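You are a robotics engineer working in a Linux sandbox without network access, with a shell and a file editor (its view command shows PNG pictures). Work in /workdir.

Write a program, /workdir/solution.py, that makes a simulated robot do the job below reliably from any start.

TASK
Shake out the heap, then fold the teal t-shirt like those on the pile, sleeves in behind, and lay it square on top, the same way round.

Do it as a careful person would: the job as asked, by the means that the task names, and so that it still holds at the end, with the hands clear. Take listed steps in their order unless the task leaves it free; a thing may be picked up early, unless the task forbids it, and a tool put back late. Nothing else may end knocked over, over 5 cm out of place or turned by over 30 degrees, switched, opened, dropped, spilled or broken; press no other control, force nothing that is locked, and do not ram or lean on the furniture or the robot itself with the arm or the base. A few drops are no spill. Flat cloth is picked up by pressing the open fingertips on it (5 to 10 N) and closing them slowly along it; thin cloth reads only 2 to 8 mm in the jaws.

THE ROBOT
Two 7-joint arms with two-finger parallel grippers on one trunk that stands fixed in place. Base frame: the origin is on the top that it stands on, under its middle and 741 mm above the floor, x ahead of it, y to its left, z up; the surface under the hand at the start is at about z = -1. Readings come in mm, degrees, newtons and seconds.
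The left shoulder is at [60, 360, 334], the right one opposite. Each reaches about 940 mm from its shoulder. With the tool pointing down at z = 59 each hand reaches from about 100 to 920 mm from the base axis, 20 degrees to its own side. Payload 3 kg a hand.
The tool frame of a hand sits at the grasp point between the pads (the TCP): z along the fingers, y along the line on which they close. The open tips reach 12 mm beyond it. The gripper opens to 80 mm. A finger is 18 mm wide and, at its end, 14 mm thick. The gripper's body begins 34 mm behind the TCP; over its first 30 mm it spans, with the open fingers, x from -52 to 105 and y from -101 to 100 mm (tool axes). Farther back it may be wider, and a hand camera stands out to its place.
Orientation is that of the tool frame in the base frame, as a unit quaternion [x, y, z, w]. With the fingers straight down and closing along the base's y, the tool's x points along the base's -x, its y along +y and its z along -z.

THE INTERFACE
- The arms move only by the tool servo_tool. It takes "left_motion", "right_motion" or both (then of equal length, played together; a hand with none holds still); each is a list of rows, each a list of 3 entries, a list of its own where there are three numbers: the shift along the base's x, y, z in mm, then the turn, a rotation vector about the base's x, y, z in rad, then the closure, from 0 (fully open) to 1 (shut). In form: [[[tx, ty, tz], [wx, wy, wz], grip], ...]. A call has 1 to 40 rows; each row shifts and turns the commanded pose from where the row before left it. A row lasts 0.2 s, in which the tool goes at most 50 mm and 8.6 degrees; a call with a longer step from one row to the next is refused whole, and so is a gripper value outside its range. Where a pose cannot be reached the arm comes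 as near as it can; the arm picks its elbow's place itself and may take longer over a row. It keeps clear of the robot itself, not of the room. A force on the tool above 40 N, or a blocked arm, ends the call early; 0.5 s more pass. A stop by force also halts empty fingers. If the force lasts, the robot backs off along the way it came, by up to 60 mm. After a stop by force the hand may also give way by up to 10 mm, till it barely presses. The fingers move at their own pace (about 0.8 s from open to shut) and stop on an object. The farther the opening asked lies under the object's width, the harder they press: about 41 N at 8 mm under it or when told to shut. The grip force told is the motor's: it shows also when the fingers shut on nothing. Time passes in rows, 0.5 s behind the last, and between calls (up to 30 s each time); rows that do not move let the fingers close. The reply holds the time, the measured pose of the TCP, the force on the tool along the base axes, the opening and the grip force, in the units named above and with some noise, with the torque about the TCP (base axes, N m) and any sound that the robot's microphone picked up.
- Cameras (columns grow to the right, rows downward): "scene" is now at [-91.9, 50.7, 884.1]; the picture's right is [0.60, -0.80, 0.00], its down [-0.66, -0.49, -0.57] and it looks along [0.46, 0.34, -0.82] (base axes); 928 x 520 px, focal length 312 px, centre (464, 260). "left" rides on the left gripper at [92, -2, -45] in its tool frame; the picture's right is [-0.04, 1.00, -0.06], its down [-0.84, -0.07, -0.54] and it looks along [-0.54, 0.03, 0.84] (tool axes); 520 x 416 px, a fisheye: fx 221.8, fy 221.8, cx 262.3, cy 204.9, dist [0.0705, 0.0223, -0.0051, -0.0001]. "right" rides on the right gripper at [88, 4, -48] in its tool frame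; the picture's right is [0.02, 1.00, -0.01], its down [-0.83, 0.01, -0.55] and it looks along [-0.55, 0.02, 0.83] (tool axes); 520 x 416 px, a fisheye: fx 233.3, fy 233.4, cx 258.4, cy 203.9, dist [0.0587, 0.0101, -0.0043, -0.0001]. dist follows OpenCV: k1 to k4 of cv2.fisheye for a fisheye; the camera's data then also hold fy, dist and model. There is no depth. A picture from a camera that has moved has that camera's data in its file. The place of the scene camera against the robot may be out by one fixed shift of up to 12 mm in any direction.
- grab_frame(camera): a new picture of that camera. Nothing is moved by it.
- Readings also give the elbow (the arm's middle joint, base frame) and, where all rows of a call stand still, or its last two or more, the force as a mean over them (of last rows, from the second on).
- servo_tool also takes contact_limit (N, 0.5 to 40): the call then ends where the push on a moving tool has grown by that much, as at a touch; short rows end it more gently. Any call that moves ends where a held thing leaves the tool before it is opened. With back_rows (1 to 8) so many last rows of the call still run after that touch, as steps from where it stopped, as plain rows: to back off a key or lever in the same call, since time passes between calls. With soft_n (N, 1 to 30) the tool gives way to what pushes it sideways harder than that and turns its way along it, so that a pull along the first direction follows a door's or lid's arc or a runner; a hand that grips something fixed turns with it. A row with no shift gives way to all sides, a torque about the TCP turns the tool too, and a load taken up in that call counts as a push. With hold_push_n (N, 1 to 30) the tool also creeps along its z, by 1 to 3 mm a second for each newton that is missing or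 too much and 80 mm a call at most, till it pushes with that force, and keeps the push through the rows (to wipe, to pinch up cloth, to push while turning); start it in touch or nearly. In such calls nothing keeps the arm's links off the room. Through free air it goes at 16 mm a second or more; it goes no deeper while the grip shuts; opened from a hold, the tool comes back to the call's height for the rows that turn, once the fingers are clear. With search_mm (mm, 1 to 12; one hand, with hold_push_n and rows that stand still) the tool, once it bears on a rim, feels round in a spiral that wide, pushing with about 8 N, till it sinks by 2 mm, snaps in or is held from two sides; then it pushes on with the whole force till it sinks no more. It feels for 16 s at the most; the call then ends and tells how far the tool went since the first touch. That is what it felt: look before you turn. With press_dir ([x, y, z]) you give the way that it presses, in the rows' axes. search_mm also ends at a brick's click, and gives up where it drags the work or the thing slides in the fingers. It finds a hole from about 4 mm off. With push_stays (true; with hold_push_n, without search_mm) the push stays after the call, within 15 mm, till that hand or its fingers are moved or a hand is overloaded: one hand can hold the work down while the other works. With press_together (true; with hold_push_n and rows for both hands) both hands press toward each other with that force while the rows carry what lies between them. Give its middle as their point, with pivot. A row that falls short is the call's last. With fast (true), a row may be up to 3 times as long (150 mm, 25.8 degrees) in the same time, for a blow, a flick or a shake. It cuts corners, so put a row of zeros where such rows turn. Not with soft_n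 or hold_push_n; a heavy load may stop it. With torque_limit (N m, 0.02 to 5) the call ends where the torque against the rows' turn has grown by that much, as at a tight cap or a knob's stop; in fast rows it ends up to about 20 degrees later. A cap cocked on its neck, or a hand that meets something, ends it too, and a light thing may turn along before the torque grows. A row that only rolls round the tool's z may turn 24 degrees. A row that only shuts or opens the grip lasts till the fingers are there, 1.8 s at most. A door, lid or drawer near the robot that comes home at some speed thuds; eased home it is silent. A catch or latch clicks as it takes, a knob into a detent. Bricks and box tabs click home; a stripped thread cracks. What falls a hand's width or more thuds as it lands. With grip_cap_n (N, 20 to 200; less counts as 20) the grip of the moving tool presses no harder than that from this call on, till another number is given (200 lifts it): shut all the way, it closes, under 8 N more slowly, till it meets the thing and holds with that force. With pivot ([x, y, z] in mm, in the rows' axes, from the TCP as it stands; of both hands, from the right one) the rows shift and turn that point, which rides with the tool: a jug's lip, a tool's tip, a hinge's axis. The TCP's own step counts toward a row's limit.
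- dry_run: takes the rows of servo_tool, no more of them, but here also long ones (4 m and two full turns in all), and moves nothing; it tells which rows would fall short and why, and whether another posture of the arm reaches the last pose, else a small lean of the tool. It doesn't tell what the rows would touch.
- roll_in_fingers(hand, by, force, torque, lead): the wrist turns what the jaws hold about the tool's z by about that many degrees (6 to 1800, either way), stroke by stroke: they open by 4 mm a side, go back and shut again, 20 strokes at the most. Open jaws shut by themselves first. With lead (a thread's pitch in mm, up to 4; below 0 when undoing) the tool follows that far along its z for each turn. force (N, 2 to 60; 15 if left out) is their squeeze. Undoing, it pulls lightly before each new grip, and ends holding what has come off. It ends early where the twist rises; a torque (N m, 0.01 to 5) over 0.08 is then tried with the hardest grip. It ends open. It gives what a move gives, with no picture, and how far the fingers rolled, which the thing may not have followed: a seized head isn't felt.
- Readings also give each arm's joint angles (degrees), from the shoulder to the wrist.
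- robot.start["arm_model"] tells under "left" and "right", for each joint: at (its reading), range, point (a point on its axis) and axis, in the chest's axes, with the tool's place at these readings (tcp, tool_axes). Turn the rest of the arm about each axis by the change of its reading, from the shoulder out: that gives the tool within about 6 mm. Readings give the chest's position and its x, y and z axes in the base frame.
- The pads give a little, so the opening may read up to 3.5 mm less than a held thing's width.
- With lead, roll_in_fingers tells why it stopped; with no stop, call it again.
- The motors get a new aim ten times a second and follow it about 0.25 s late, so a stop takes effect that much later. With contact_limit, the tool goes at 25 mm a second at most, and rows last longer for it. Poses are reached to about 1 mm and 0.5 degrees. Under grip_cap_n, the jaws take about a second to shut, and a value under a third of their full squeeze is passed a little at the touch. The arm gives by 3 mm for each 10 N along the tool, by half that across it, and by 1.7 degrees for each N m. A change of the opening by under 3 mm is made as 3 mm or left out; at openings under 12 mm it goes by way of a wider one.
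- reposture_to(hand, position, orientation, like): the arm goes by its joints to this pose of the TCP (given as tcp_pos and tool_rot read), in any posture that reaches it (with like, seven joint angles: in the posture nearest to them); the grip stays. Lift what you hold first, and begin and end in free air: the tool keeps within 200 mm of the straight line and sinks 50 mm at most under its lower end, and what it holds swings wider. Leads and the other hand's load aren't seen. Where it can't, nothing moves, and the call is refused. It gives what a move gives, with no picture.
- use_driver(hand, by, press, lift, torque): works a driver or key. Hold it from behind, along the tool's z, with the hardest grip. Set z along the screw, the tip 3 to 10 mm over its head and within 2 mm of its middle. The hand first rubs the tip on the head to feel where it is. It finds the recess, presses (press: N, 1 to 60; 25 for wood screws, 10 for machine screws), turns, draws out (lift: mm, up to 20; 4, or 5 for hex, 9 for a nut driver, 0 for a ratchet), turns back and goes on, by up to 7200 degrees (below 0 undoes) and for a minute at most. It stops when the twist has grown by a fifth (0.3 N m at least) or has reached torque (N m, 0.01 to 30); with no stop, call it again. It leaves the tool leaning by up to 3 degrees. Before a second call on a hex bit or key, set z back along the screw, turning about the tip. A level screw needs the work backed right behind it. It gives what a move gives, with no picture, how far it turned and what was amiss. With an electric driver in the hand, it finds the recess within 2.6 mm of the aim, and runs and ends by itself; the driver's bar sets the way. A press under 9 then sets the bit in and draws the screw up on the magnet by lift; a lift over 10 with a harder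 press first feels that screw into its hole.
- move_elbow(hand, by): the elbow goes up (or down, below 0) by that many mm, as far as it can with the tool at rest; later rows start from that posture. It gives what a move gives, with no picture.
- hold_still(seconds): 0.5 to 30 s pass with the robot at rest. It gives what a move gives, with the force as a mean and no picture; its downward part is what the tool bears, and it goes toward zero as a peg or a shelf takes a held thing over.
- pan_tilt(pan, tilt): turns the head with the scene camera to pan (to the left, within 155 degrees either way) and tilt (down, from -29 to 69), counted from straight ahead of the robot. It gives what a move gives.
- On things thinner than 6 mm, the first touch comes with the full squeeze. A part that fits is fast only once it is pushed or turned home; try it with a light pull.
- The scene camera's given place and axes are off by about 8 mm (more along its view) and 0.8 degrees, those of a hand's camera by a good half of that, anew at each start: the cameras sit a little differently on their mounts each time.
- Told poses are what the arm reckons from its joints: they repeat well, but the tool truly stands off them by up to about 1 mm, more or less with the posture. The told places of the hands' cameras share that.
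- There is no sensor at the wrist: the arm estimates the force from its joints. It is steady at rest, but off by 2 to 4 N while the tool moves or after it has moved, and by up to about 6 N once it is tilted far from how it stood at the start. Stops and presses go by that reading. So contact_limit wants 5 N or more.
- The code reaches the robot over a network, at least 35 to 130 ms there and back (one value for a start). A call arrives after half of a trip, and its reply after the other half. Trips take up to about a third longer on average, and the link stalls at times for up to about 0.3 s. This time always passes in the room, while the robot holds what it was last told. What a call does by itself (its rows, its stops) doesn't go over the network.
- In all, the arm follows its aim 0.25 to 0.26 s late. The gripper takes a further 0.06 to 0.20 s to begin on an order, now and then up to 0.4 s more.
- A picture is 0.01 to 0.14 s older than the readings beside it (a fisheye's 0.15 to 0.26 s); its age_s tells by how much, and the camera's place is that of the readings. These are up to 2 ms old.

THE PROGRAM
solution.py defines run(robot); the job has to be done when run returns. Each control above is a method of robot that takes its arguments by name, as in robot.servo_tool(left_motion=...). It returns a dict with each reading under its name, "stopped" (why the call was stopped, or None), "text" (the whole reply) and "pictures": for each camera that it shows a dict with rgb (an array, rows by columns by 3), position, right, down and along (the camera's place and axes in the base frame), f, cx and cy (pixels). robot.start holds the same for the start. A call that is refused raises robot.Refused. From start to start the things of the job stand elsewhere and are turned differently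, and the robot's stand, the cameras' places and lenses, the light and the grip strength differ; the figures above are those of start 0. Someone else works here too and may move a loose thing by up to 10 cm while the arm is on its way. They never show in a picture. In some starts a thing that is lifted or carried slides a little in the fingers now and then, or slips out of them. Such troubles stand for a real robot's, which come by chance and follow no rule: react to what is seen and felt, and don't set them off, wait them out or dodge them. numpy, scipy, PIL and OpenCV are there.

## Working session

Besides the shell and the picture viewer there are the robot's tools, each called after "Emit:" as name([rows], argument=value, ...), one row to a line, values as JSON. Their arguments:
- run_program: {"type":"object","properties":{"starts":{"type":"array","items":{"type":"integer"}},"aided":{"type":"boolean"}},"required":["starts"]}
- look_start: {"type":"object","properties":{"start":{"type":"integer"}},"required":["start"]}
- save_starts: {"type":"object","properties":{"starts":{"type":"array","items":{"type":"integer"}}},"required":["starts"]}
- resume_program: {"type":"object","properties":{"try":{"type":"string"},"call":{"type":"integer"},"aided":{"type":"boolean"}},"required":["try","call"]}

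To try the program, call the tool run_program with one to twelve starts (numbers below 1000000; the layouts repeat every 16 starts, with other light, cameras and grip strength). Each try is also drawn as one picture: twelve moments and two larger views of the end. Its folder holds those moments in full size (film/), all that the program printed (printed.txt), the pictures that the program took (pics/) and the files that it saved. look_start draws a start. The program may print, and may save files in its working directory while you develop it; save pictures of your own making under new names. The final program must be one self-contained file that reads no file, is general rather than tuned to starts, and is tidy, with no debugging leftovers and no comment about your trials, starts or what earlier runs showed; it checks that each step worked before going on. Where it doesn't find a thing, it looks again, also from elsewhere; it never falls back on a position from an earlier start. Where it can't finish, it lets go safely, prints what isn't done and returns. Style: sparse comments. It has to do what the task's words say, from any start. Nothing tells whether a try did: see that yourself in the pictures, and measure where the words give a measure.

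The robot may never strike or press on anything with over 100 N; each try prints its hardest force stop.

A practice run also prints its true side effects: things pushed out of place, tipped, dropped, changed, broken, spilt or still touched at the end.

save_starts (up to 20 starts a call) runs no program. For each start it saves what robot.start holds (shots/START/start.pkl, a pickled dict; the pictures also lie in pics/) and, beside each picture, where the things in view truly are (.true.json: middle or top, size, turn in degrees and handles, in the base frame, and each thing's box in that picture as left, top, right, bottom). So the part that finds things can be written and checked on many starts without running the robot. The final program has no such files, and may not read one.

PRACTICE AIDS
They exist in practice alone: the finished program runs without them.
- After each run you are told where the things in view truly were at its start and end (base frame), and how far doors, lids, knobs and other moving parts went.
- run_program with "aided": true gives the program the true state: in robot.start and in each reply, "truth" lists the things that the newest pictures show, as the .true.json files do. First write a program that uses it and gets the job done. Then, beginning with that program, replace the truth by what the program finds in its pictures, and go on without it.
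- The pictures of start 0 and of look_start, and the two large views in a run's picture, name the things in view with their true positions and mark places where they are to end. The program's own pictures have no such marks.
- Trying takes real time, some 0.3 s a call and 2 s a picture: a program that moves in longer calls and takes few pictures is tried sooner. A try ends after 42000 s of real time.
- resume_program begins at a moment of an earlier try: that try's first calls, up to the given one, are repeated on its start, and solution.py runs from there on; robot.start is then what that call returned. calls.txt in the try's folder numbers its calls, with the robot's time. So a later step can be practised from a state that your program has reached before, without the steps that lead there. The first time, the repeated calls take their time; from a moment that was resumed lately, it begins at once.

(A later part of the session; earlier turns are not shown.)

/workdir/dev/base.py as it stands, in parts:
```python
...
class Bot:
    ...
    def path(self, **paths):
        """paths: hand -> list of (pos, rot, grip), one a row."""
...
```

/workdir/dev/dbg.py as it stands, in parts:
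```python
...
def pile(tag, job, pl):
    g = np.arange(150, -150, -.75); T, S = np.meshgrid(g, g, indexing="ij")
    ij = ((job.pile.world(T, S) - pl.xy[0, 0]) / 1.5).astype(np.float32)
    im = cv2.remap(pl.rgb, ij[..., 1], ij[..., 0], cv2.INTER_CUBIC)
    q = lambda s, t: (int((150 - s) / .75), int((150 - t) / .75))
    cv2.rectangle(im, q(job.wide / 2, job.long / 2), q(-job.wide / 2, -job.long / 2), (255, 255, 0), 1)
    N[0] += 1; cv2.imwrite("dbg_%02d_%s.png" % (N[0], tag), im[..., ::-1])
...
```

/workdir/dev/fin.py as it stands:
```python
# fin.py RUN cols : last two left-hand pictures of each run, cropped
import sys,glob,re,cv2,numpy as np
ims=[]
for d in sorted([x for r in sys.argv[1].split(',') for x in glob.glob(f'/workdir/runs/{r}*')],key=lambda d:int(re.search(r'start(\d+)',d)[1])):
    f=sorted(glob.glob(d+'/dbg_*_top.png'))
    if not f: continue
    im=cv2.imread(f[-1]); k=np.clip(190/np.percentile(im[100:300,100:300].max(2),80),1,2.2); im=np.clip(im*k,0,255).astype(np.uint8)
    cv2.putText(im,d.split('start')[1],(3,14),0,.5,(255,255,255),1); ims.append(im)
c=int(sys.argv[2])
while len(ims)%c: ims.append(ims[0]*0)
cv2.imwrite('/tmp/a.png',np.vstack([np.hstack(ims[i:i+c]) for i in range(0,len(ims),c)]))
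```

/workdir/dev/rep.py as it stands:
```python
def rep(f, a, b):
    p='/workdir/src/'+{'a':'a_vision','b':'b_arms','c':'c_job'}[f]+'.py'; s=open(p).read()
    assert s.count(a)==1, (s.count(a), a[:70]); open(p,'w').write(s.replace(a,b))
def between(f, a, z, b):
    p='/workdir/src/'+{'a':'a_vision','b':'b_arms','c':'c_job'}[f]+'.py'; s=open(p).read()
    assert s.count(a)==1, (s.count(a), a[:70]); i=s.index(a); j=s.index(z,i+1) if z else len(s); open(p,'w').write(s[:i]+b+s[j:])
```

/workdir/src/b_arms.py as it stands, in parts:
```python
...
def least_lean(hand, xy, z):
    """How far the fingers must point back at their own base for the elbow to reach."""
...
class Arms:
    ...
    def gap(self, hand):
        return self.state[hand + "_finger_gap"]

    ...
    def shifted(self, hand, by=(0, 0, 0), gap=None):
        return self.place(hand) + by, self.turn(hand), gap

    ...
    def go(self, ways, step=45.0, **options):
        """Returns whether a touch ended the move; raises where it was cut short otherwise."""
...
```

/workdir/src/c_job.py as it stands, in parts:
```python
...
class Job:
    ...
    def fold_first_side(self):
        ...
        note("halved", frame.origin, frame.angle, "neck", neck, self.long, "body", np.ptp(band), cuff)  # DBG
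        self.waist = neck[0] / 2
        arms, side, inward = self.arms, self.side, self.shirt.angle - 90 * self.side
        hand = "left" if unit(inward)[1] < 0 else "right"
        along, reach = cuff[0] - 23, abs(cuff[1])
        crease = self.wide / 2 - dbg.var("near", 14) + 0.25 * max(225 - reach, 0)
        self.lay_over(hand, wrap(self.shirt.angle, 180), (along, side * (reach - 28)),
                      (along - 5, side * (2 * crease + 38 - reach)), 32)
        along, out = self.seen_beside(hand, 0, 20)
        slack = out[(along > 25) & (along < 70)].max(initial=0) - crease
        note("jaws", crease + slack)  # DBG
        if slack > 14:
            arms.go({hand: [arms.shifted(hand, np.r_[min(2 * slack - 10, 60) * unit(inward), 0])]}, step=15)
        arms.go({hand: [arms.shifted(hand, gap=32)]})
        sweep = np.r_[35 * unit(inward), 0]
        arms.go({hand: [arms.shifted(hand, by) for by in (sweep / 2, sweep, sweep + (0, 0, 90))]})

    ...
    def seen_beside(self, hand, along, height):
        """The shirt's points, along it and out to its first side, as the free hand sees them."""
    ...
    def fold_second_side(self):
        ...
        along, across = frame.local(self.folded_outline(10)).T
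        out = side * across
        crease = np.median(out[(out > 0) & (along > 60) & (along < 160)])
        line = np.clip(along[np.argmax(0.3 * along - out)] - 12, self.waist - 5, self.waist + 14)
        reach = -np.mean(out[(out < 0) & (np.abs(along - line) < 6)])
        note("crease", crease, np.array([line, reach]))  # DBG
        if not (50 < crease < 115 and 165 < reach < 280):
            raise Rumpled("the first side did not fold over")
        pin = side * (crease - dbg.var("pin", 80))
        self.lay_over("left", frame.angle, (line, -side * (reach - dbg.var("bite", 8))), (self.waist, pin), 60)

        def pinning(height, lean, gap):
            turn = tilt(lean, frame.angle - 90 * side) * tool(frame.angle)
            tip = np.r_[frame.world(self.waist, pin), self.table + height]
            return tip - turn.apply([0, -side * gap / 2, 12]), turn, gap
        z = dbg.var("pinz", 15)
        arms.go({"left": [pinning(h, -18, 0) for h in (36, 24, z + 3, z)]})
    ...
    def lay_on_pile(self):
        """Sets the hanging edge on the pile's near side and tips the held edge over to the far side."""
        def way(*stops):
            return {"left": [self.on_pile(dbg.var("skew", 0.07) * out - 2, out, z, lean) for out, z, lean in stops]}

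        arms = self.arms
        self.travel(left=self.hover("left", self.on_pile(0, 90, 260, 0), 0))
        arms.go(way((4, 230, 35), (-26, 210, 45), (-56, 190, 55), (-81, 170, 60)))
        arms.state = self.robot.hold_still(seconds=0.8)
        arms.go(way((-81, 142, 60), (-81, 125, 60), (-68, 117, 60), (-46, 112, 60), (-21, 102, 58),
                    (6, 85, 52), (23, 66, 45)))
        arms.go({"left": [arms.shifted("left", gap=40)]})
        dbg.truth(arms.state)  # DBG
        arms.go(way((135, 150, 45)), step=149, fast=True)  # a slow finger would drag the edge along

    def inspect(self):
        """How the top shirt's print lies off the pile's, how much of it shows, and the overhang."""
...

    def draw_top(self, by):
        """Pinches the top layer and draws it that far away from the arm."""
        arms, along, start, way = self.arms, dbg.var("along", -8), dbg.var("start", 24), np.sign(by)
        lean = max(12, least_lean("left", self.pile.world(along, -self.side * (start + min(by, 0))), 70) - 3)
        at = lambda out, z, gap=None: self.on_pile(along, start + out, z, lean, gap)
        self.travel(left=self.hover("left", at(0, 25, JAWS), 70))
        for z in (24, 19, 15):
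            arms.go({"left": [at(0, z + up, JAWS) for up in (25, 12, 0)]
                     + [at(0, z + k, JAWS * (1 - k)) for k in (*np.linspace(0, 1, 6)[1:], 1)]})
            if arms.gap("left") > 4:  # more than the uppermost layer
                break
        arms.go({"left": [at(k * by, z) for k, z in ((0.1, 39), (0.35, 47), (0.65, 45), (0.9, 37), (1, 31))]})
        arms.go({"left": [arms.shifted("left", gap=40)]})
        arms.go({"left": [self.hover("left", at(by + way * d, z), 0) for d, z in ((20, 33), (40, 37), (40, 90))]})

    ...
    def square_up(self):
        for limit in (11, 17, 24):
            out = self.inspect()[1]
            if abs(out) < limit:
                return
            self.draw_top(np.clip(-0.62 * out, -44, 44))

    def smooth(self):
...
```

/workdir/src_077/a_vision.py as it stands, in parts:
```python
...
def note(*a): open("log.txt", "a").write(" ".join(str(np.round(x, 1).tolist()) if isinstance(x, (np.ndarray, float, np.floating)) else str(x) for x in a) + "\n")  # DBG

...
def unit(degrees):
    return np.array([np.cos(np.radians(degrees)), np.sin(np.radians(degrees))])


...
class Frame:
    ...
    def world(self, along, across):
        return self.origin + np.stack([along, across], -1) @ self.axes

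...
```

View /tmp/a.png

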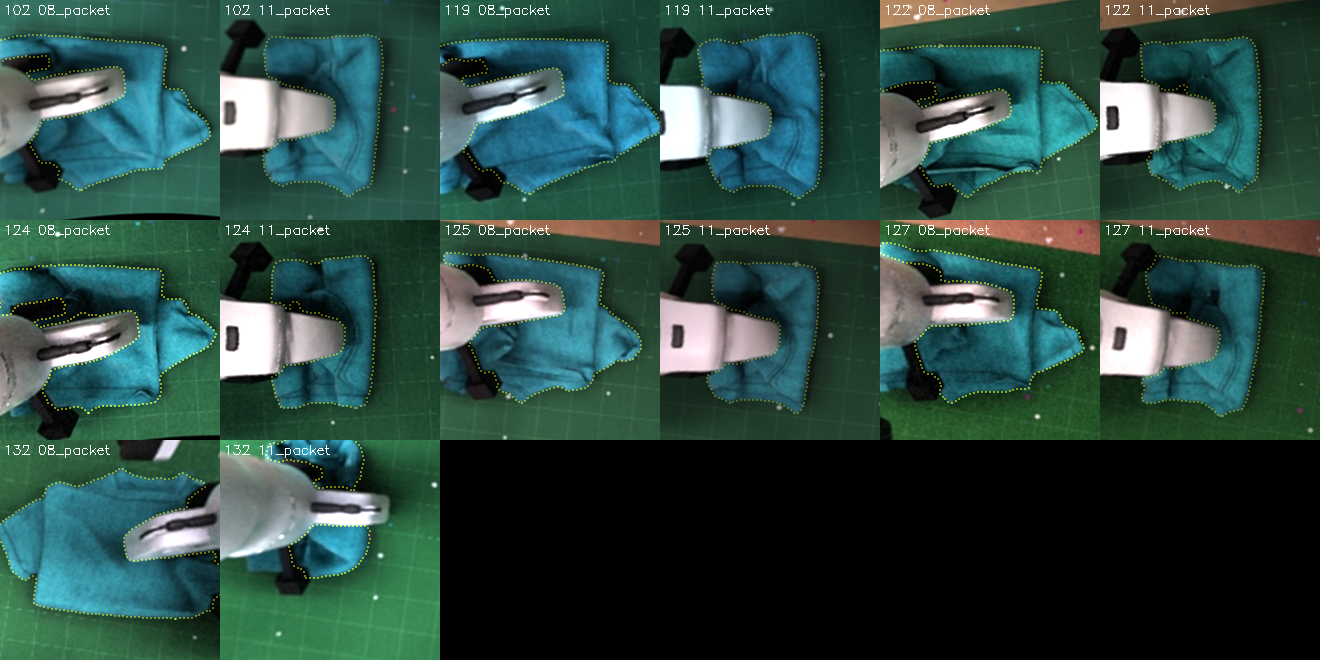

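```bash
cd /workdir; for s in 102 119 124 132; do grep -A4 "^halved" runs/078_start$s/log.txt | grep -h "pinch<lay" | cut -c1-90;  grep -A9 "^halved" runs/078_start$s/log.txt | grep -h "lay_over<" | cut -c1-90; done; grep -B16 SETBACK runs/078_start135/log.txt | grep "  \." | cut -c1-220 | tail -4; grep -A14 SETBACK runs/078_start135/log.txt | grep -v "\^\^" | cut -c1-150
python3 - <<'EOF'
import sys; sys.path.insert(0,'dev')
from rep import *
between('c','''        along, out = self.seen_beside(hand, 0, 20)''','''        arms.go({hand: [arms.shifted(hand, gap=32)]})''','''        if arms.gap(hand) < 2.4:  # one layer of a sleeve has slack in it
            along, out = self.seen_beside(hand, -50, 20)
            slack = out[(along > 15) & (along < 70)].max(initial=0) - crease - 12
            note("jaws", crease + slack + 12)  # DBG
            arms.go({hand: [arms.shifted(hand, np.r_[np.clip(2 * slack, 8, 64) * unit(inward), 0])]}, step=15)
''')
rep('c','dbg.var("pin", 80)','dbg.var("pin", 77)')
rep('c','''            out = self.inspect()[1]
            if abs(out) < limit:''','''            out = self.inspect()[1] + 3
            if abs(out) < limit:''')
between('c','''    def draw_top(self, by):''','''        at = lambda out, z, gap=None''','''    def draw_top(self, start, by):
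        """Pinches the top shirt and draws it that far away from the arm."""
        arms, along, way = self.arms, dbg.var("along", -8), np.sign(by)
        lean = max(12, least_lean("left", self.pile.world(along, -self.side * (start + min(by, 0))), 70) - 3)
''')
rep('c','''            self.draw_top(np.clip(-0.62 * out, -44, 44))''','''            if out < 0:
                self.draw_top(24, min(-0.62 * out, 44))
            else:
                self.draw_top(out - 20, -0.8 * out)''')
s=open('/tmp/tail_place.py').read()
s=s[:s.index('    arms.go(way((135')]+'''    arms.go(way((35, 80, 42))); arms.go(way((55, 98, 38))); arms.go(way((90, 125, 30)))
    j.square_up(); j.smooth()
'''
open('/tmp/tail.py','w').write(s)
EOF
cat src/a_vision.py src/b_arms.py src/c_job.py /tmp/tail.py > solution.py
```

```text
  .lay_over<fold_first_side t=162/837 l[396, 19, 27] g2.8 f[0, 1, 1] q[38, 26, 6, 139, -10
  .pinch<lay_over t=174/853 l[405, 356, 13] g1.6 f[0, -1, -1] q[1, 19, 1, 162, 3, -1, -16]
  .lay_over<fold_first_side t=177/881 l[420, 126, 28] g1.6 f[-1, -1, -1] q[33, 21, 0, 148,
  .lay_over<fold_first_side t=153/694 l[371, -6, 31] g2.4 f[-1, 0, 1] q[39, 26, 8, 139, -1
  .pinch<lay_over t=164/916 r[410, -97, 12] g6.9 f[-3, -3, 9] q[42, 25, -3, 146, 8, 8, 49]
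  .lay_over<fold_first_side t=167/943 r[402, -10, 22] g5.9 f[-2, 1, 3] q[46, 27, 0, 137, -
  .travel<park t=106/455 r[349, -438, 327] g79.4 f[0, 1, 0] q[-1, -48, -13, 160, -10, 68, 9] 
  .travel<look t=110/457 l[418, 128, 258] g79.4 f[0, -1, 2] q[13, -7, 19, 135, 3, 67, 1] 
  .travel<pinch t=117/463 r[490, 31, 88] g43.5 f[-2, -1, 0] q[-6, 41, 49, 117, -46, 43, -22] 
SETBACK an arm fell short of its pose Traceback (most recent call last):
  File "solution.py", line 1077, in run
    steps[at][0]()
  File "solution.py", line 847, in fold_hem
    self.pinch({h: (self.grip_pose(h, c + inset, across - turn), heading(inset))
                for h, c, inset, turn in zip(HANDS, (left, right), insets, (180, 0))})
  File "solution.py", line 602, in pinch
    self.travel(**{hand: self.hover(hand, grips[hand][0], above)})
  File "solution.py", line 449, in travel
    self.arms.go({h: self.route(h, g) for h, g in goals.items()})
```

Emit:
resume_program(try="066_start110", call=106, aided=true)

```text
start 110: the program crashed; ended at 239 s after 13 calls; force stops 0; side effects: none; picture: runs/079_start110/film.png
truly, at the start (base frame, mm): teal t-shirt middle [290.0, 431.0, 22.0], its own corners (two of the hem, then the upper outer ends) [[212.0, 418.0, -8.0], [283.0, 434.0, -8.0], [351.0, 339.0, -9.0], [227.0, 501.0, -9.0]], the middle of its top edge [376.0, 419.0, -5.0], 20% lying open; centre cap middle [237.0, 627.0, 9.0], turned 98.0 degrees; clock movement middle [299.0, 711.0, 22.0], turned -82.0 degrees; hour hand middle [189.0, 606.0, 7.0], turned -172.0 degrees; dial nut middle [229.0, 686.0, 8.0], turned 98.0 degrees; hour marker middle [151.0, 544.0, 6.0], turned 98.0 degrees; clock parts board middle [213.0, 654.0, -1.0], turned -82.0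 degrees
truly, at the end (base frame, mm): teal t-shirt middle [-69.0, 644.0, 29.0], its own corners (two of the hem, then the upper outer ends) [[18.0, 701.0, -4.0], [-2.0, 591.0, 46.0], [-47.0, 689.0, -9.0], [-47.0, 603.0, 39.0]], the middle of its top edge [40.0, 659.0, 27.0], 23% lying open; folded teal t-shirt middle [-59.0, 565.0, 19.0]; folded teal t-shirt middle [-55.0, 572.0, 0.0]; hour marker middle [93.0, 658.0, 6.0], turned 98.0 degrees; hour marker middle [99.0, 618.0, 6.0], turned 98.0 degrees; quarter marker middle [88.0, 697.0, 6.0], turned 98.0 degrees; quarter marker middle [104.0, 578.0, 6.0], turned 98.0 degrees; hour marker middle [82.0, 737.0, 6.0], turned 98.0 degrees; hour marker middle [109.0, 539.0, 6.0], turned 98.0 degrees; hour marker middle [135.0, 663.0, 6.0], turned 98.0 degrees; hour marker middle [140.0, 624.0, 6.0], turned 98.0 degrees; quarter marker middle [129.0, 703.0, 6.0], turned 98.0 degrees; quarter marker middle [146.0, 584.0, 6.0], turned 98.0 degrees; hour marker middle [124.0, 743.0, 6.0], turned 98.0 degrees; hour marker middle [151.0, 544.0, 6.0], turned 98.0 degrees; yellow towel middle [434.0, -309.0, 14.0], its own corners [[331.0, -285.0, 12.0], [406.0, -377.0, -9.0], [529.0, -280.0, -9.0], [364.0, -252.0, -9.0]], 19% lying open
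Traceback (most recent call last):
  File "solution.py", line 1112, in run
    j.square_up(); j.smooth()
    ~~~~~~~~~~~^^
  File "solution.py", line 1052, in square_up
    out = self.inspect()[1] + 3
          ~~~~~~~~~~~~^^
  File "solution.py", line 1011, in inspect
    raise Rumpled("the shirt is not on the pile")
<run_path>.Rumpled: the shirt is not on the pile
```

```bash
cd /workdir; python3 dev/r.py 079; grep draw_top runs/079*/log.txt | cut -c1-130; python3 dev/fin.py 078,079 5;  python3 -c "
import cv2; a=cv2.imread('/tmp/a.png'); cv2.imwrite('/tmp/a.png',cv2.resize(a,None,fx=.7,fy=.7,interpolation=cv2.INTER_AREA))"
```

```text
== 110 
   
```

View /tmp/a.png

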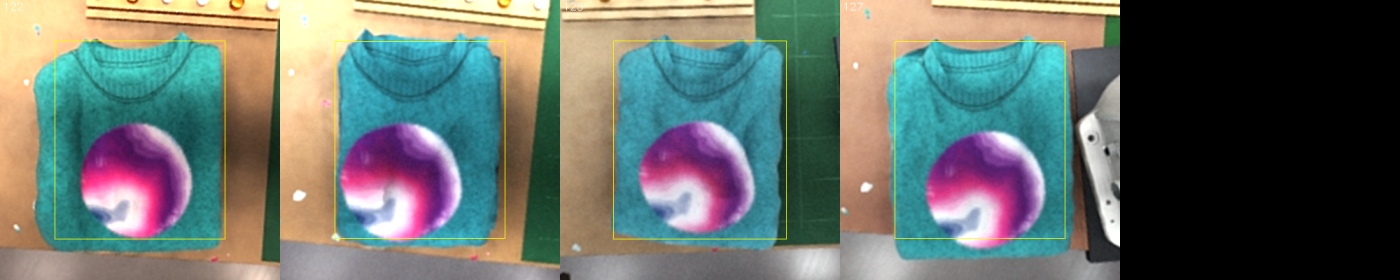

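```bash
cd /workdir && cat src/c_job.py
```

```text
# ---------------------------------------------------------------- the job

LEDGE = 122.0  # bare table between the mat and the wall
SHIRT_LENGTH = 405.0  # hem to collar
JAWS = 44.0  # opening for a pinch


class Job:
    def __init__(self, robot):
        self.robot, self.arms = robot, Arms(robot)
        self.table = 0.0
        self.wall = None
        self.laid, self.tried = [], []  # pairs of corners
        self.doubted = []

    # ---- poses and looks

    def pose(self, hand, xy, height, yaw, pitch=0.0, gap=None):
        xy, out = np.asarray(xy, float), bearing(hand, xy)
        extra = least_lean(hand, xy, height) - pitch * np.cos(np.radians(yaw - out))
        return np.r_[xy, self.table + height], tilt(max(extra, 0), out + 180) * tool(yaw, pitch), gap

    def room(self, pose):
        """How far the hand stays from the wall."""
        if self.wall is None:
            return np.inf
        return -self.wall.local((pose[0] + pose[1].apply(HULL))[:, :2])[:, 0].max()

    def route(self, hand, goal):
        """Poses to a goal in the air, curving round the arm's own base."""
        start = self.arms.shifted(hand)
        a, b = (bearing(hand, p[0]) for p in (start, goal))
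        spin = lambda angle: Rot.from_euler("z", angle, degrees=True)
        base = np.r_[SHOULDER[hand], 0]
        (p, r), (q, s) = ((spin(-t).apply(e[0] - base), spin(-t) * e[1]) for t, e in ((a, start), (b, goal)))
        mid = -45 if hand == "left" else 45  # middle of the wrist's range
        u, v = (mid + wrap(heading(e.apply([0, 1, 0])) - 90 - mid) for e in (r, s))
        r, s = spin(-u) * r, spin(-v) * s
        way = []
        for k in np.linspace(0, 1, 7)[1:]:
            swing = spin(a + k * (b - a))
            lean = Rot.from_rotvec(k * (s * r.inv()).as_rotvec()) * r
            way.append((base + swing.apply(p + k * (q - p)), swing * spin(u + k * (v - u)) * lean, goal[2]))
        return way

    def travel(self, **goals):
        goals = {h: g for h, g in goals.items()
                 if length(g[0] - self.arms.place(h)) > 5 or (g[1] * self.arms.turn(h).inv()).magnitude() > 0.05}
        if goals:
            self.arms.go({h: self.route(h, g) for h, g in goals.items()})

    def rest(self, hand):
        out = 12 if hand == "left" else -15
        return self.pose(hand, SHOULDER[hand] + 300 * unit(out), 330, out)

    def park(self, *hands):
        self.travel(**{h: self.rest(h) for h in hands})
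        for hand in hands:
            self.arms.straighten(hand)

    def look(self, hand, xy, height, yaw=0.0, pitch=22.0):
        """A picture with that hand's camera over a place."""
        turn = tool(yaw, pitch)
        tcp = np.r_[xy, height] - turn.apply([90, 0, -46])
        pose = self.pose(hand, tcp[:2], tcp[2], yaw, pitch, 80)
        if self.room(pose) < 25:
            pose[0][:2] -= (25 - self.room(pose)) * self.wall.axes[0]
        self.travel(**{hand: pose})
        self.arms.straighten(hand)
        return self.arms.picture(hand)

    def overview(self, height=4.0):
        self.park("left")
        return Plan(self.look("right", np.array([350.0, 50.0]), 430), self.table + height, (400, 100), 560)

    def shirt_in(self, plan, near, within):
        for mask in plan.cloths:
            if length(plan.xy[mask].mean(0) - near) < within:
                return mask
        raise Rumpled("the shirt is not where it was")

    def survey(self):
        """Finds the mat, its height and the wall behind it."""
        self.robot.pan_tilt(pan=6, tilt=52)
        self.park("left")
        pic = self.look("right", np.array([350.0, 50.0]), 430)
        plan = Plan(pic, self.table, (400, 100), 560)
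        clear = ndimage.distance_transform_edt(closed(plan.mat, 20)) * RES
        spot = plan.xy.reshape(-1, 2)[np.argmax(np.minimum(clear, 150) - 0.1 * length(plan.xy - (380, 0)))]
        self.feel_table(spot)
        plan = Plan(pic, self.table, (400, 100), 560)
        mats = blobs(closed(opened(plan.mat | plan.teal, 10), 20), 100000)
        if not mats:
            raise Setback("the mat was not found")
        rim = plan.outline(mats[0])
        angle, offset = straight_edge(rim[(rim[:, 0] > 380) & (np.abs(rim[:, 1] - 80) < 330)], 0, 25)
        self.wall = Frame((offset + LEDGE) * unit(angle), angle)
        self.mat = cv2.convexHull(rim.astype(np.float32))
        note("survey", self.table, "wall", angle, offset)  # DBG
        dbg.show("survey", plan, [self.wall.world(-LEDGE, y) for y in range(-300, 400, 50)])  # DBG

    def choose_place(self, plan):
        """A work place between the arms, clear of what else lies on the mat."""
        inside = (plan.xy[..., 0] > 260) & (plan.xy[..., 1] < 0) & (self.wall.local(plan.xy)[..., 0] < -LEDGE - 20)
        free = closed(opened(np.any([plan.mat, plan.teal] + plan.cloths, 0), 10), 20)
        things = plan.xy[opened(inside & ~free, 25)]
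        self.work = Frame((500, np.clip(things[:, 1].max(initial=-400) + 275, 35, 140)), 0.4 * self.wall.angle)
        note("work", self.work.origin)  # DBG

    def feel_table(self, xy):
        yaw = bearing("right", xy)
        self.arms.go({"right": [self.pose("right", xy, h, yaw, gap=JAWS) for h in (150, 31)]})
        if not self.arms.go({"right": [self.pose("right", xy, -14, yaw)]}, step=1.2, contact_limit=7):
            raise Setback("the table was not felt")
        self.table = self.arms.place("right")[2] - 12
        self.arms.go({"right": [self.pose("right", xy, 160, yaw)]})

    def over_pile(self, shift=0.0):
        yaw = bearing("left", self.pile.origin)
        return self.look("left", self.pile.origin + shift * unit(yaw - 90), 330, yaw, 28)

    def pile_level(self):
        """A picture from above the pile and, with a second one, its height over the mat."""
        pics = [self.over_pile(110), self.over_pile()]
        plan = Plan(pics[1], self.table, self.pile.origin, 330)
        mat = plan.xy[ndimage.binary_erosion(closed(plan.mat, 15), iterations=4)]
        if len(mat) > 2000:
            error = level_of(pics, mat, self.table + np.arange(-16, 17)) - self.table
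            pics = [dict(pic, position=np.subtract(pic["position"], (0, 0, error))) for pic in pics]
            note("error", error)  # DBG
        along, across = np.mgrid[-90:40:2, -65:65:2].reshape(2, -1)
        return pics[1], level_of(pics, self.pile.world(along, across), self.table + np.arange(10, 150)) - self.table

    def measure_pile(self):
        for out in (90, 65, 120, 40):
            xy = SHOULDER["left"] + 270 * unit(out)
            found = find_pile(Plan(self.look("left", xy, 400, out, 28), self.table + 25, xy, 400))
            if found:
                self.pile = found[0]
                pic, self.pile_top = self.pile_level()
                if self.locate_pile(pic):
                    return
        raise Setback("the pile was not found")

    def locate_pile(self, pic):
        plan = Plan(pic, self.table + self.pile_top - 12, self.pile.origin, 260)
        found = find_pile(plan)
        if found:
            self.pile, self.long, self.wide = found
            self.side = np.sign(self.pile.local(SHOULDER["left"])[1])
            self.art = self.pile.local(find_print(Plan(pic, self.table + self.pile_top, self.pile.origin, 200))[0])
            note("pile", self.art, self.pile.origin, self.pile.angle, self.long, self.wide, self.pile_top)  # DBG
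        dbg.show("pile", plan)  # DBG
        return found is not None

    def find_shirt(self):
        """The shirt's outline, seen from straight above, or None."""
        def others(plan):
            middles = [plan.xy[mask].mean(0) for mask in plan.cloths]
            return [m for m in middles if length(m - self.pile.origin) > 130 and self.wall.local(m)[0] < 0]

        plan = self.overview()
        self.choose_place(plan)
        middles = others(plan)
        if not middles or length(middles[0] - (350, 50)) > 110:
            self.park("right")
            for xy in middles[:1] + [SHOULDER["left"] + 330 * unit(a) for a in (0, -50, 45)]:
                for _ in range(3):
                    pic = self.look("left", xy, 330, np.clip(bearing("left", xy), -30, 60), 16)
                    plan = Plan(pic, self.table + 4, xy, 420)
                    middles = others(plan)
                    if not middles or length(middles[0] - xy) < 45:
                        break
                    xy = middles[0]
                if middles:
                    break
            else:
                return None
        dbg.show("shirt", plan)  # DBG
        return plan.outline(self.shirt_in(plan, middles[0], 1))

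    # ---- taking hold

    def grip_pose(self, hand, xy, wanted, layers=1):
        """The pose nearest to a wanted yaw in which both fingertips just bear on the cloth."""
        out, need = bearing(hand, xy), least_lean(hand, xy, 15)
        options = []
        for yaw in wanted + np.arange(-180, 180, 5):
            off = abs(wrap(yaw - out))
            least = need / max(np.cos(np.radians(off)), 0.05)
            for pitch in (max(least, 0), -22):
                c, s = unit(abs(pitch))
                pose = (np.r_[xy, self.table + 12 * c + 9 * s + 1 + 2 * layers], tool(yaw, pitch), JAWS)
                if off <= 100 and least <= pitch <= 40 and self.room(pose) > 10 and stretch(hand, pose) < 712:
                    options.append((abs(wrap(yaw - wanted)) + 0.5 * abs(pitch) + 3 * max(pitch - 22, 0), pose))
        if not options:
            raise Setback("the cloth lies where no hand can take it")
        return min(options, key=lambda option: option[0])[1]

    def pinch(self, grips, above=70.0, creep=(0, 0)):
        """grips: hand -> (pose, heading into the cloth or None). The inner finger stays put."""
        for hand in sorted(grips, reverse=True):
            self.travel(**{hand: self.hover(hand, grips[hand][0], above)})
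        for missed in range(3):
            ways = {}
            for hand, ((p, turn, gap), inward) in grips.items():
                axis = np.r_[turn.apply([0, 1, 0])[:2], 0]
                slide = axis * (0 if inward is None else np.round(axis[:2] @ unit(inward))) * (gap / 2 - 2)
                low = p + missed * np.r_[creep, -1.2]
                ways[hand] = [(low + (0, 0, z), turn, gap) for z in (30, 12, 6, 2, 0)]
                ways[hand] += [(low + k * slide + (0, 0, 0.6 * k), turn, gap * (1 - k))
                               for k in (*np.linspace(0, 1, 7)[1:], 1)]
            self.arms.go(ways)
            grips = {h: g for h, g in grips.items() if not self.arms.holds(h)}
            if not grips:
                return
        raise Setback("the fingers closed on nothing")

    def hover(self, hand, pose, above):
        p, turn, gap = pose
        out = bearing(hand, p)
        have = np.degrees(np.arcsin(-turn.apply([0, 0, 1])[:2] @ unit(out)))
        extra = max(least_lean(hand, p[:2], p[2] + above) - have, 0)
        return p + (0, 0, above), tilt(extra, out + 180) * turn, gap

    def rise(self, *hands, by=100.0):
        self.arms.go({h: [self.hover(h, self.arms.shifted(h), by)] for h in hands})

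    def let_go(self):
        """Lets what is held down on the mat, opens the hands and lifts them clear."""
        arms = self.arms
        held = [h for h in HANDS if arms.holds(h)]
        with suppress(Setback, self.robot.Refused):
            if len(held) == 1 and (arms.place(held[0])[2] > 160 or depth_in(self.mat, [arms.place(held[0])[:2]]) < 0):
                self.trail(held[0], 480)
            elif held:
                arms.go({h: [self.hover(h, arms.shifted(h), min(60 - arms.place(h)[2], 0))] for h in held})
        for hand in HANDS:
            with suppress(Setback, self.robot.Refused):
                arms.go({hand: [arms.shifted(hand, gap=60)]})
                self.rise(hand, by=max(220 - arms.place(hand)[2], 0))

    # ---- spreading out

    def abreast(self, frame, half, *stops, yaw=0.0, gap=None):
        """Ways for both hands side by side; stops are (along, height, pitch)."""
        return {h: [self.pose(h, frame.world(a, s * half), z, frame.angle - s * yaw, pitch, gap)
                    for a, z, pitch in stops] for h, s in zip(HANDS, (1, -1))}

    def span(self):
        return length((self.arms.place("left") - self.arms.place("right"))[:2]) / 2

    def farthest(self, frame, half, pitch):
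        poses = self.abreast(frame, half, (0, 60, pitch))
        return min(self.room(way[0]) for way in poses.values()) - 14

    def nearest(self, frame, half, radius):
        along = np.arange(-350.0, 0)
        clear = [length(frame.world(along, s * half + 0 * along) - SHOULDER[h]) > radius for h, s in zip(HANDS, (1, -1))]
        return along[np.argmax(clear[0] & clear[1])]

    def draw_taut(self, height):
        """Parts the hands until the pull stops them twice at the same width."""
        reached = 0
        for _ in range(5):
            self.arms.go(self.abreast(self.work, 270, (-110, height, 0)), step=5, contact_limit=5)
            before, reached = reached, self.span()
            note("taut", reached)  # DBG
            if abs(reached - before) < 8:
                break
            self.arms.go(self.abreast(self.work, reached - 16, (-110, height, 0)))
        return reached - 5

    def hang(self, height, least, spread):
        """Lifts the cloth between the hands over the work place, draws it taut and shakes it."""
        arms = self.arms
        self.rise(*HANDS, by=170)
        arms.go(self.abreast(self.work, max(self.span(), least), (-110, height, 0)))
        for hand in HANDS:
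            arms.straighten(hand)
        half = self.draw_taut(height) if spread else self.span()
        beats = [(-110, height + z, 0) for z in (0, 70, 70, 0, 0, 70, 70, 0, 0)]
        arms.go(self.abreast(self.work, half - 2, *beats), step=140, fast=True)
        return half

    def trail(self, hand, height):
        """Carries the held cloth at that height to the work place and draws it out across it."""
        self.rise(hand, by=height - self.arms.place(hand)[2])
        side = 1 if hand == "left" else -1
        stops = [(self.work.world(-130, 70 + side * across), min(z, height))
                 for across, z in ((130, height), (130, 330), (-110, 90), (-170, 35))]
        way = [self.pose(hand, xy, z, bearing(hand, xy)) for xy, z in stops]
        self.travel(**{hand: way[0]})
        self.arms.go({hand: way[1:]})

    def fetch(self, xy, floor=0.0):
        """Brings the shirt to the work place by one pinch; over the mat it may slide."""
        arms = self.arms
        hand = "left" if xy[1] > -60 else "right"
        self.park(other(hand))
        p, turn, gap = self.hover(hand, self.grip_pose(hand, xy, bearing(hand, xy)), floor)
        self.travel(**{hand: self.hover(hand, (p, turn, gap), 150)})
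        on_mat = depth_in(self.mat, [xy]) > 10
        if not on_mat:
            arms.go({hand: [(p + (0, 0, 70), turn, gap)]})
            arms.go({hand: [(p, turn, gap)]}, step=2, contact_limit=6)
< truncated lines 310-432 >
...full", 0) == 2: face_up = False  # DBG
            neck, flat = find_neck(local)
            necks.append(neck if flat and not face_up else None)
            sleeves.append(np.max(side * local[local[:, 0] > 40, 1], initial=0))
        note("collar", fold, necks, np.array(sleeves))  # DBG
        necks = [n for n in necks if n is not None]
        if not necks:
            return fold, None, 0
        along, across = np.mean(necks, 0)
        return fold, fold - way * along, min(sleeves + across * np.array([way, -way]))

    def fold_hem(self):
        """Spreads the shirt face down by its hem and brings the hem up to the collar."""
        hem, outline = self.free_hem()
        arms, work = self.arms, self.work
        left, right = sorted(hem, key=lambda c: -c[1])
        body = Frame((left + right) / 2, heading(hem[1] - hem[0]) + 90)
        across = heading(left - right)
        insets = [15 * body.axes[0] - 22 * s * unit(across) for s in (1, -1)]
        self.pinch({h: (self.grip_pose(h, c + inset, across - turn), heading(inset))
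                    for h, c, inset, turn in zip(HANDS, (left, right), insets, (180, 0))})
        here, aside = work.local(body.origin)
        half, way, collar = max(self.span(), 134), 1, None
        if dbg.var("full", 0): aside = 999  # DBG
        if abs(wrap(body.angle - work.angle - 180)) < 30 and abs(aside) < 90:
            depth = min(body.local(outline)[np.abs(body.local(outline)[:, 1]) < 80, 0].max() - 35, 280)
            foot = max(here + 8 - 0.85 * depth, self.nearest(work, half, 195))
            self.draw(half, [(here - 22, 40)], aside)
            self.draw(half, [(foot - 20, depth), (foot - 15, 300)])
            fold, collar, sleeve = self.lay_out(half, foot - 20, 300, 1)
        for _ in range(2):
            if collar is not None and sleeve > 172:
                break
            half = self.hang(450, 125, False)
            way = -1 if self.print_shows(work, -110, 450) else 1
            if dbg.var("full", 0) == 2: way = -1  # DBG
            first = self.nearest(work, half, 195) if way > 0 else min(self.farthest(work, half, -20), 100)
            self.draw(half, [(first, 450), (first, 410), (first + 40 * way, 370), (first + 80 * way, 320)])
            fold, collar, sleeve = self.lay_out(half, first + 80 * way, 320, way)
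        if collar is None or sleeve <= 172:
            self.shake_out()
            self.tried = 2 * self.laid
            raise Setback("the collar and sleeves did not lie flat")
        end = collar + way * (2 * self.long - SHIRT_LENGTH + 37)
        stops = [(end + way * min(a, way * (fold - end) + 30), z, 0)
                 for a, z in ((165, 170), (130, 155), (95, 135), (60, 105), (30, 70), (0, 28))]
        arms.go(self.abreast(work, half, *stops, yaw=85))
        arms.go({h: [arms.shifted(h, gap=36)] for h in HANDS})
        stops = [(end - way * a, z, 0) for a, z in ((20, 28), (40, 32), (40, 110))]
        arms.go(self.abreast(work, half, *stops, yaw=85))
        self.shirt = Frame(work.world(fold, 0), work.angle + 90 + 90 * way)

    def folded_outline(self, height):
        plan = self.overview(height)
        dbg.show({8: "halved", 10: "side", 12: "packet"}[height], plan)  # DBG
        return plan.outline(self.shirt_in(plan, self.shirt.world(100, 0), 200))

    def fold_first_side(self):
        """Measures the halved shirt and folds in the side that the pile has toward the arm."""
        outline, angle = self.folded_outline(8), self.shirt.angle
        back = outline[(outline - outline.mean(0)) @ unit(angle) < 0]
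        facing, offset = straight_edge(back, angle + 180, 20)
        frame = Frame(offset * unit(facing), facing - 180)
        along, across = frame.local(outline).T
        band = across[(along > 12) & (along < 35)]
        frame = Frame(frame.world(0, (band.min() + band.max()) / 2), frame.angle)
        neck, _ = find_neck(frame.local(outline))
        if abs(neck[0] - self.long) > 32 or np.ptp(band) < 290:
            note("halved", neck, np.ptp(band))  # DBG
            raise Rumpled("the shirt did not lie flat")
        self.shirt = Frame(frame.world(0, 0.67 * neck[1]), frame.angle)
        local = self.shirt.local(outline)
        cuff = local[np.argmax(local @ (0.3, self.side))]
        note("halved", frame.origin, frame.angle, "neck", neck, self.long, "body", np.ptp(band), cuff)  # DBG
        self.waist = neck[0] / 2
        arms, side, inward = self.arms, self.side, self.shirt.angle - 90 * self.side
        hand = "left" if unit(inward)[1] < 0 else "right"
        along, reach = cuff[0] - 23, abs(cuff[1])
        crease = self.wide / 2 - dbg.var("near", 14) + 0.25 * max(225 - reach, 0)
        self.lay_over(hand, wrap(self.shirt.angle, 180), (along, side * (reach - 28)),
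                      (along - 5, side * (2 * crease + 38 - reach)), 32)
        if arms.gap(hand) < 2.4:  # one layer of a sleeve has slack in it
            along, out = self.seen_beside(hand, -50, 20)
            slack = out[(along > 15) & (along < 70)].max(initial=0) - crease - 12
            note("jaws", crease + slack + 12)  # DBG
            arms.go({hand: [arms.shifted(hand, np.r_[np.clip(2 * slack, 8, 64) * unit(inward), 0])]}, step=15)
        arms.go({hand: [arms.shifted(hand, gap=32)]})
        sweep = np.r_[35 * unit(inward), 0]
        arms.go({hand: [arms.shifted(hand, by) for by in (sweep / 2, sweep, sweep + (0, 0, 90))]})

    def lay_over(self, hand, yaw, start, end, height):
        """Pinches a cuff and carries it over the shirt in an arc."""
        frame, side = self.shirt, np.sign(start[1])
        self.park(other(hand))
        p, turn, gap = self.grip_pose(hand, frame.world(*start), wrap(yaw, 180) + 15 * side)
        turn = turn * Rot.from_euler("z", yaw - wrap(yaw, 180), degrees=True)
        self.pinch({hand: ((p, turn, gap), frame.angle - 90 * side)}, above=100)
        start = frame.local(self.arms.place(hand)[:2])
        self.arms.go({hand: [self.pose(hand, frame.world(*(start + k * (end - start))),
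                                       16 + k * (height - 16) + 85 * np.sin(np.pi * k), yaw + side * (15 - 27 * k))
                             for k in np.linspace(0.1, 1, 10)]})

    def seen_beside(self, hand, along, height):
        """The shirt's points, along it and out to its first side, as the free hand sees them."""
        frame, free = self.shirt, other(hand)
        xy = frame.world(along, frame.local(self.arms.place(hand)[:2])[1]) + (0, 230 if free == "left" else -230)
        plan = Plan(self.look(free, xy, 400), self.table + height, frame.world(self.waist, 0), 300)
        dbg.show("packet", plan)  # DBG
        self.park(free)
        return (frame.local(plan.xy[opened(plan.teal, 10)]) * (1, self.side)).T

    def fold_second_side(self):
        """Lays the second cuff by the first fold and, pinning it with one finger, takes both."""
        arms, frame, side = self.arms, self.shirt, self.side
        self.park("right")
        if not self.locate_pile(self.pile_level()[0]):
            self.measure_pile()
        along, across = frame.local(self.folded_outline(10)).T
        out = side * across
        crease = np.median(out[(out > 0) & (along > 60) & (along < 160)])
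        line = np.clip(along[np.argmax(0.3 * along - out)] - 12, self.waist - 5, self.waist + 14)
        reach = -np.mean(out[(out < 0) & (np.abs(along - line) < 6)])
        note("crease", crease, np.array([line, reach]))  # DBG
        if not (50 < crease < 115 and 165 < reach < 280):
            raise Rumpled("the first side did not fold over")
        pin = side * (crease - dbg.var("pin", 77))
        self.lay_over("left", frame.angle, (line, -side * (reach - dbg.var("bite", 8))), (self.waist, pin), 60)

        def pinning(height, lean, gap):
            turn = tilt(lean, frame.angle - 90 * side) * tool(frame.angle)
            tip = np.r_[frame.world(self.waist, pin), self.table + height]
            return tip - turn.apply([0, -side * gap / 2, 12]), turn, gap
        z = dbg.var("pinz", 15)
        arms.go({"left": [pinning(h, -18, 0) for h in (36, 24, z + 3, z)]})
        arms.go({"left": [pinning(z, -18, gap) for gap in np.linspace(12, 80, 9)]
                 + [pinning(z - 2, lean, 80) for lean in (-12, -6, 0, 4, 7)]})
        p, turn, _ = pinning(13, 7, 80)
        arms.go({"left": [(p + (0, 0, 3 * k), turn, 80 * (1 - k)) for k in (*np.linspace(0, 1, 10), 1)]})
        dbg.FRAME[:] = frame.world(self.waist, 0), frame.angle  # DBG
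        _, out = self.seen_beside("left", self.waist, 12)
        note("packet", 2 * self.waist, crease - out.min())  # DBG
        if not 50 < -out.min(initial=0) < 135:
            raise Rumpled("the second side did not fold over")

    # ---- stacking

    def on_pile(self, along, out, height, lean, gap=None):
        """A pose over the pile; out counts away from the arm, which the fingers lean toward."""
        xy = self.pile.world(along, -self.side * out)
        turn = tilt(lean, self.pile.angle + 90 * self.side) * tool(self.pile.angle)
        return np.r_[xy, self.table + self.pile_top + height], turn, gap

    def stack(self):
        """Raises the folded shirt by the held edge and turns it over onto the pile."""
        arms = self.arms
        if not arms.holds("left"):
            raise Rumpled("the folded shirt is not in the fingers")
        dbg.FRAME[:] = self.pile.origin, self.pile.angle  # DBG
        inward = self.shirt.angle - 90 * self.side
        arms.go({"left": [(arms.place("left") + np.r_[by * unit(inward), up], tilt(-lean, inward) * arms.turn("left"), None)
                          for by, up, lean in ((2, 28, 4), (14, 63, 12), (36, 98, 19), (58, 123, 22), (90, 258, 22))]})
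        arms.straighten("left", 80)
        self.lay_on_pile()

    def lay_on_pile(self):
        """Sets the hanging edge on the pile's near side and tips the held edge over to the far side."""
        def way(*stops):
            return {"left": [self.on_pile(dbg.var("skew", 0.07) * out - 2, out, z, lean) for out, z, lean in stops]}

        arms = self.arms
        self.travel(left=self.hover("left", self.on_pile(0, 90, 260, 0), 0))
        arms.go(way((4, 230, 35), (-26, 210, 45), (-56, 190, 55), (-81, 170, 60)))
        arms.state = self.robot.hold_still(seconds=0.8)
        arms.go(way((-81, 142, 60), (-81, 125, 60), (-68, 117, 60), (-46, 112, 60), (-21, 102, 58),
                    (6, 85, 52), (23, 66, 45)))
        arms.go({"left": [arms.shifted("left", gap=40)]})
        dbg.truth(arms.state)  # DBG
        arms.go(way((135, 150, 45)), step=149, fast=True)  # a slow finger would drag the edge along

    def inspect(self):
        """How the top shirt's print lies off the pile's, how much of it shows, and the overhang."""
        pic, top = self.pile_level()
        if top < self.pile_top + 8:
            raise Rumpled("the shirt is not on the pile")
        middle, shown = find_print(Plan(pic, self.table + top, self.pile.origin, 200))
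        plan = Plan(pic, self.table + self.pile_top + 5, self.pile.origin, 260)
        dbg.pile("top", self, plan)  # DBG
        local = self.pile.local(plan.outline(self.shirt_in(plan, self.pile.origin, 130)))
        overhang = np.max(np.abs(local) - (self.long / 2, self.wide / 2))
        along, across = self.pile.local(middle) - self.art
        note("print", along, -self.side * across, "shown", float(100 * shown), "over", overhang, "top", top - self.pile_top)  # DBG
        return along, -self.side * across, shown, overhang

    def draw_top(self, start, by):
        """Pinches the top shirt and draws it that far away from the arm."""
        arms, along, way = self.arms, dbg.var("along", -8), np.sign(by)
        lean = max(12, least_lean("left", self.pile.world(along, -self.side * (start + min(by, 0))), 70) - 3)
        at = lambda out, z, gap=None: self.on_pile(along, start + out, z, lean, gap)
        self.travel(left=self.hover("left", at(0, 25, JAWS), 70))
        for z in (24, 19, 15):
            arms.go({"left": [at(0, z + up, JAWS) for up in (25, 12, 0)]
                     + [at(0, z + k, JAWS * (1 - k)) for k in (*np.linspace(0, 1, 6)[1:], 1)]})
            if arms.gap("left") > 4:  # more than the uppermost layer
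                break
        arms.go({"left": [at(k * by, z) for k, z in ((0.1, 39), (0.35, 47), (0.65, 45), (0.9, 37), (1, 31))]})
        arms.go({"left": [arms.shifted("left", gap=40)]})
        arms.go({"left": [self.hover("left", at(by + way * d, z), 0) for d, z in ((20, 33), (40, 37), (40, 90))]})

    def pat(self):
        """Pats the top shirt flat with the open fingers."""
        yaw = self.pile.angle - 90 * self.side
        way = []
        for out in (55, 0, -50):
            for along in (-40, 0, 40):
                xy = self.pile.world(along, -self.side * out)
                lean = max(least_lean("left", xy, self.pile_top + 60), 0) + 3
                if lean < 48:
                    way += [(np.r_[xy, self.table + self.pile_top + z], tool(yaw, lean), 80) for z in (60, 33, 23, 14, 14, 60)]
        self.travel(left=self.hover("left", way[0], 50))
        self.arms.go({"left": way})
        self.rise("left")

    def square_up(self):
        for limit in (11, 17, 24):
            out = self.inspect()[1] + 3
            if abs(out) < limit:
                return
            if out < 0:
                self.draw_top(24, min(-0.62 * out, 44))
            else:
                self.draw_top(out - 20, -0.8 * out)

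    def smooth(self):
        try:
            self.pat()
        except Setback:
            self.let_go()
        along, out, shown, overhang = self.inspect()
        if max(abs(along), abs(out), overhang) > 28 or shown < 0.7:
            if dbg.var("redo", 0) == 0: return note("BAD")  # DBG
            raise Rumpled("the shirt does not lie square on the pile")


def run(robot):
    job = Job(robot)
    steps = [(job.survey, "finding the mat"), (job.measure_pile, "finding the pile"),
             (job.fold_hem, "shaking out and halving the shirt"), (job.fold_first_side, "folding the first side"),
             (job.fold_second_side, "folding the second side"), (job.stack, "laying it on the pile"),
             (job.square_up, "squaring it"), (job.smooth, "smoothing it")]
    at, failed = 0, []
    while at < len(steps) and len(failed) < dbg.var("setbacks", 10):
        try:
            steps[at][0]()
            at += 1
            if dbg.var("stop", 9) == at: return  # DBG
        except (Setback, robot.Refused) as trouble:
            note("SETBACK", trouble, __import__("traceback").format_exc())  # DBG
            print(f"Setback in {steps[at][1]}: {trouble}")
            job.let_go()
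            failed.append(at)
            if isinstance(trouble, Rumpled) or failed[-3:] == [at] * 3:
                at = min(at, 2)
    if at < len(steps):
        print("Not done:", ", ".join(name for _, name in steps[at:]))
    else:
        print("The shirt lies folded on the pile.")
```

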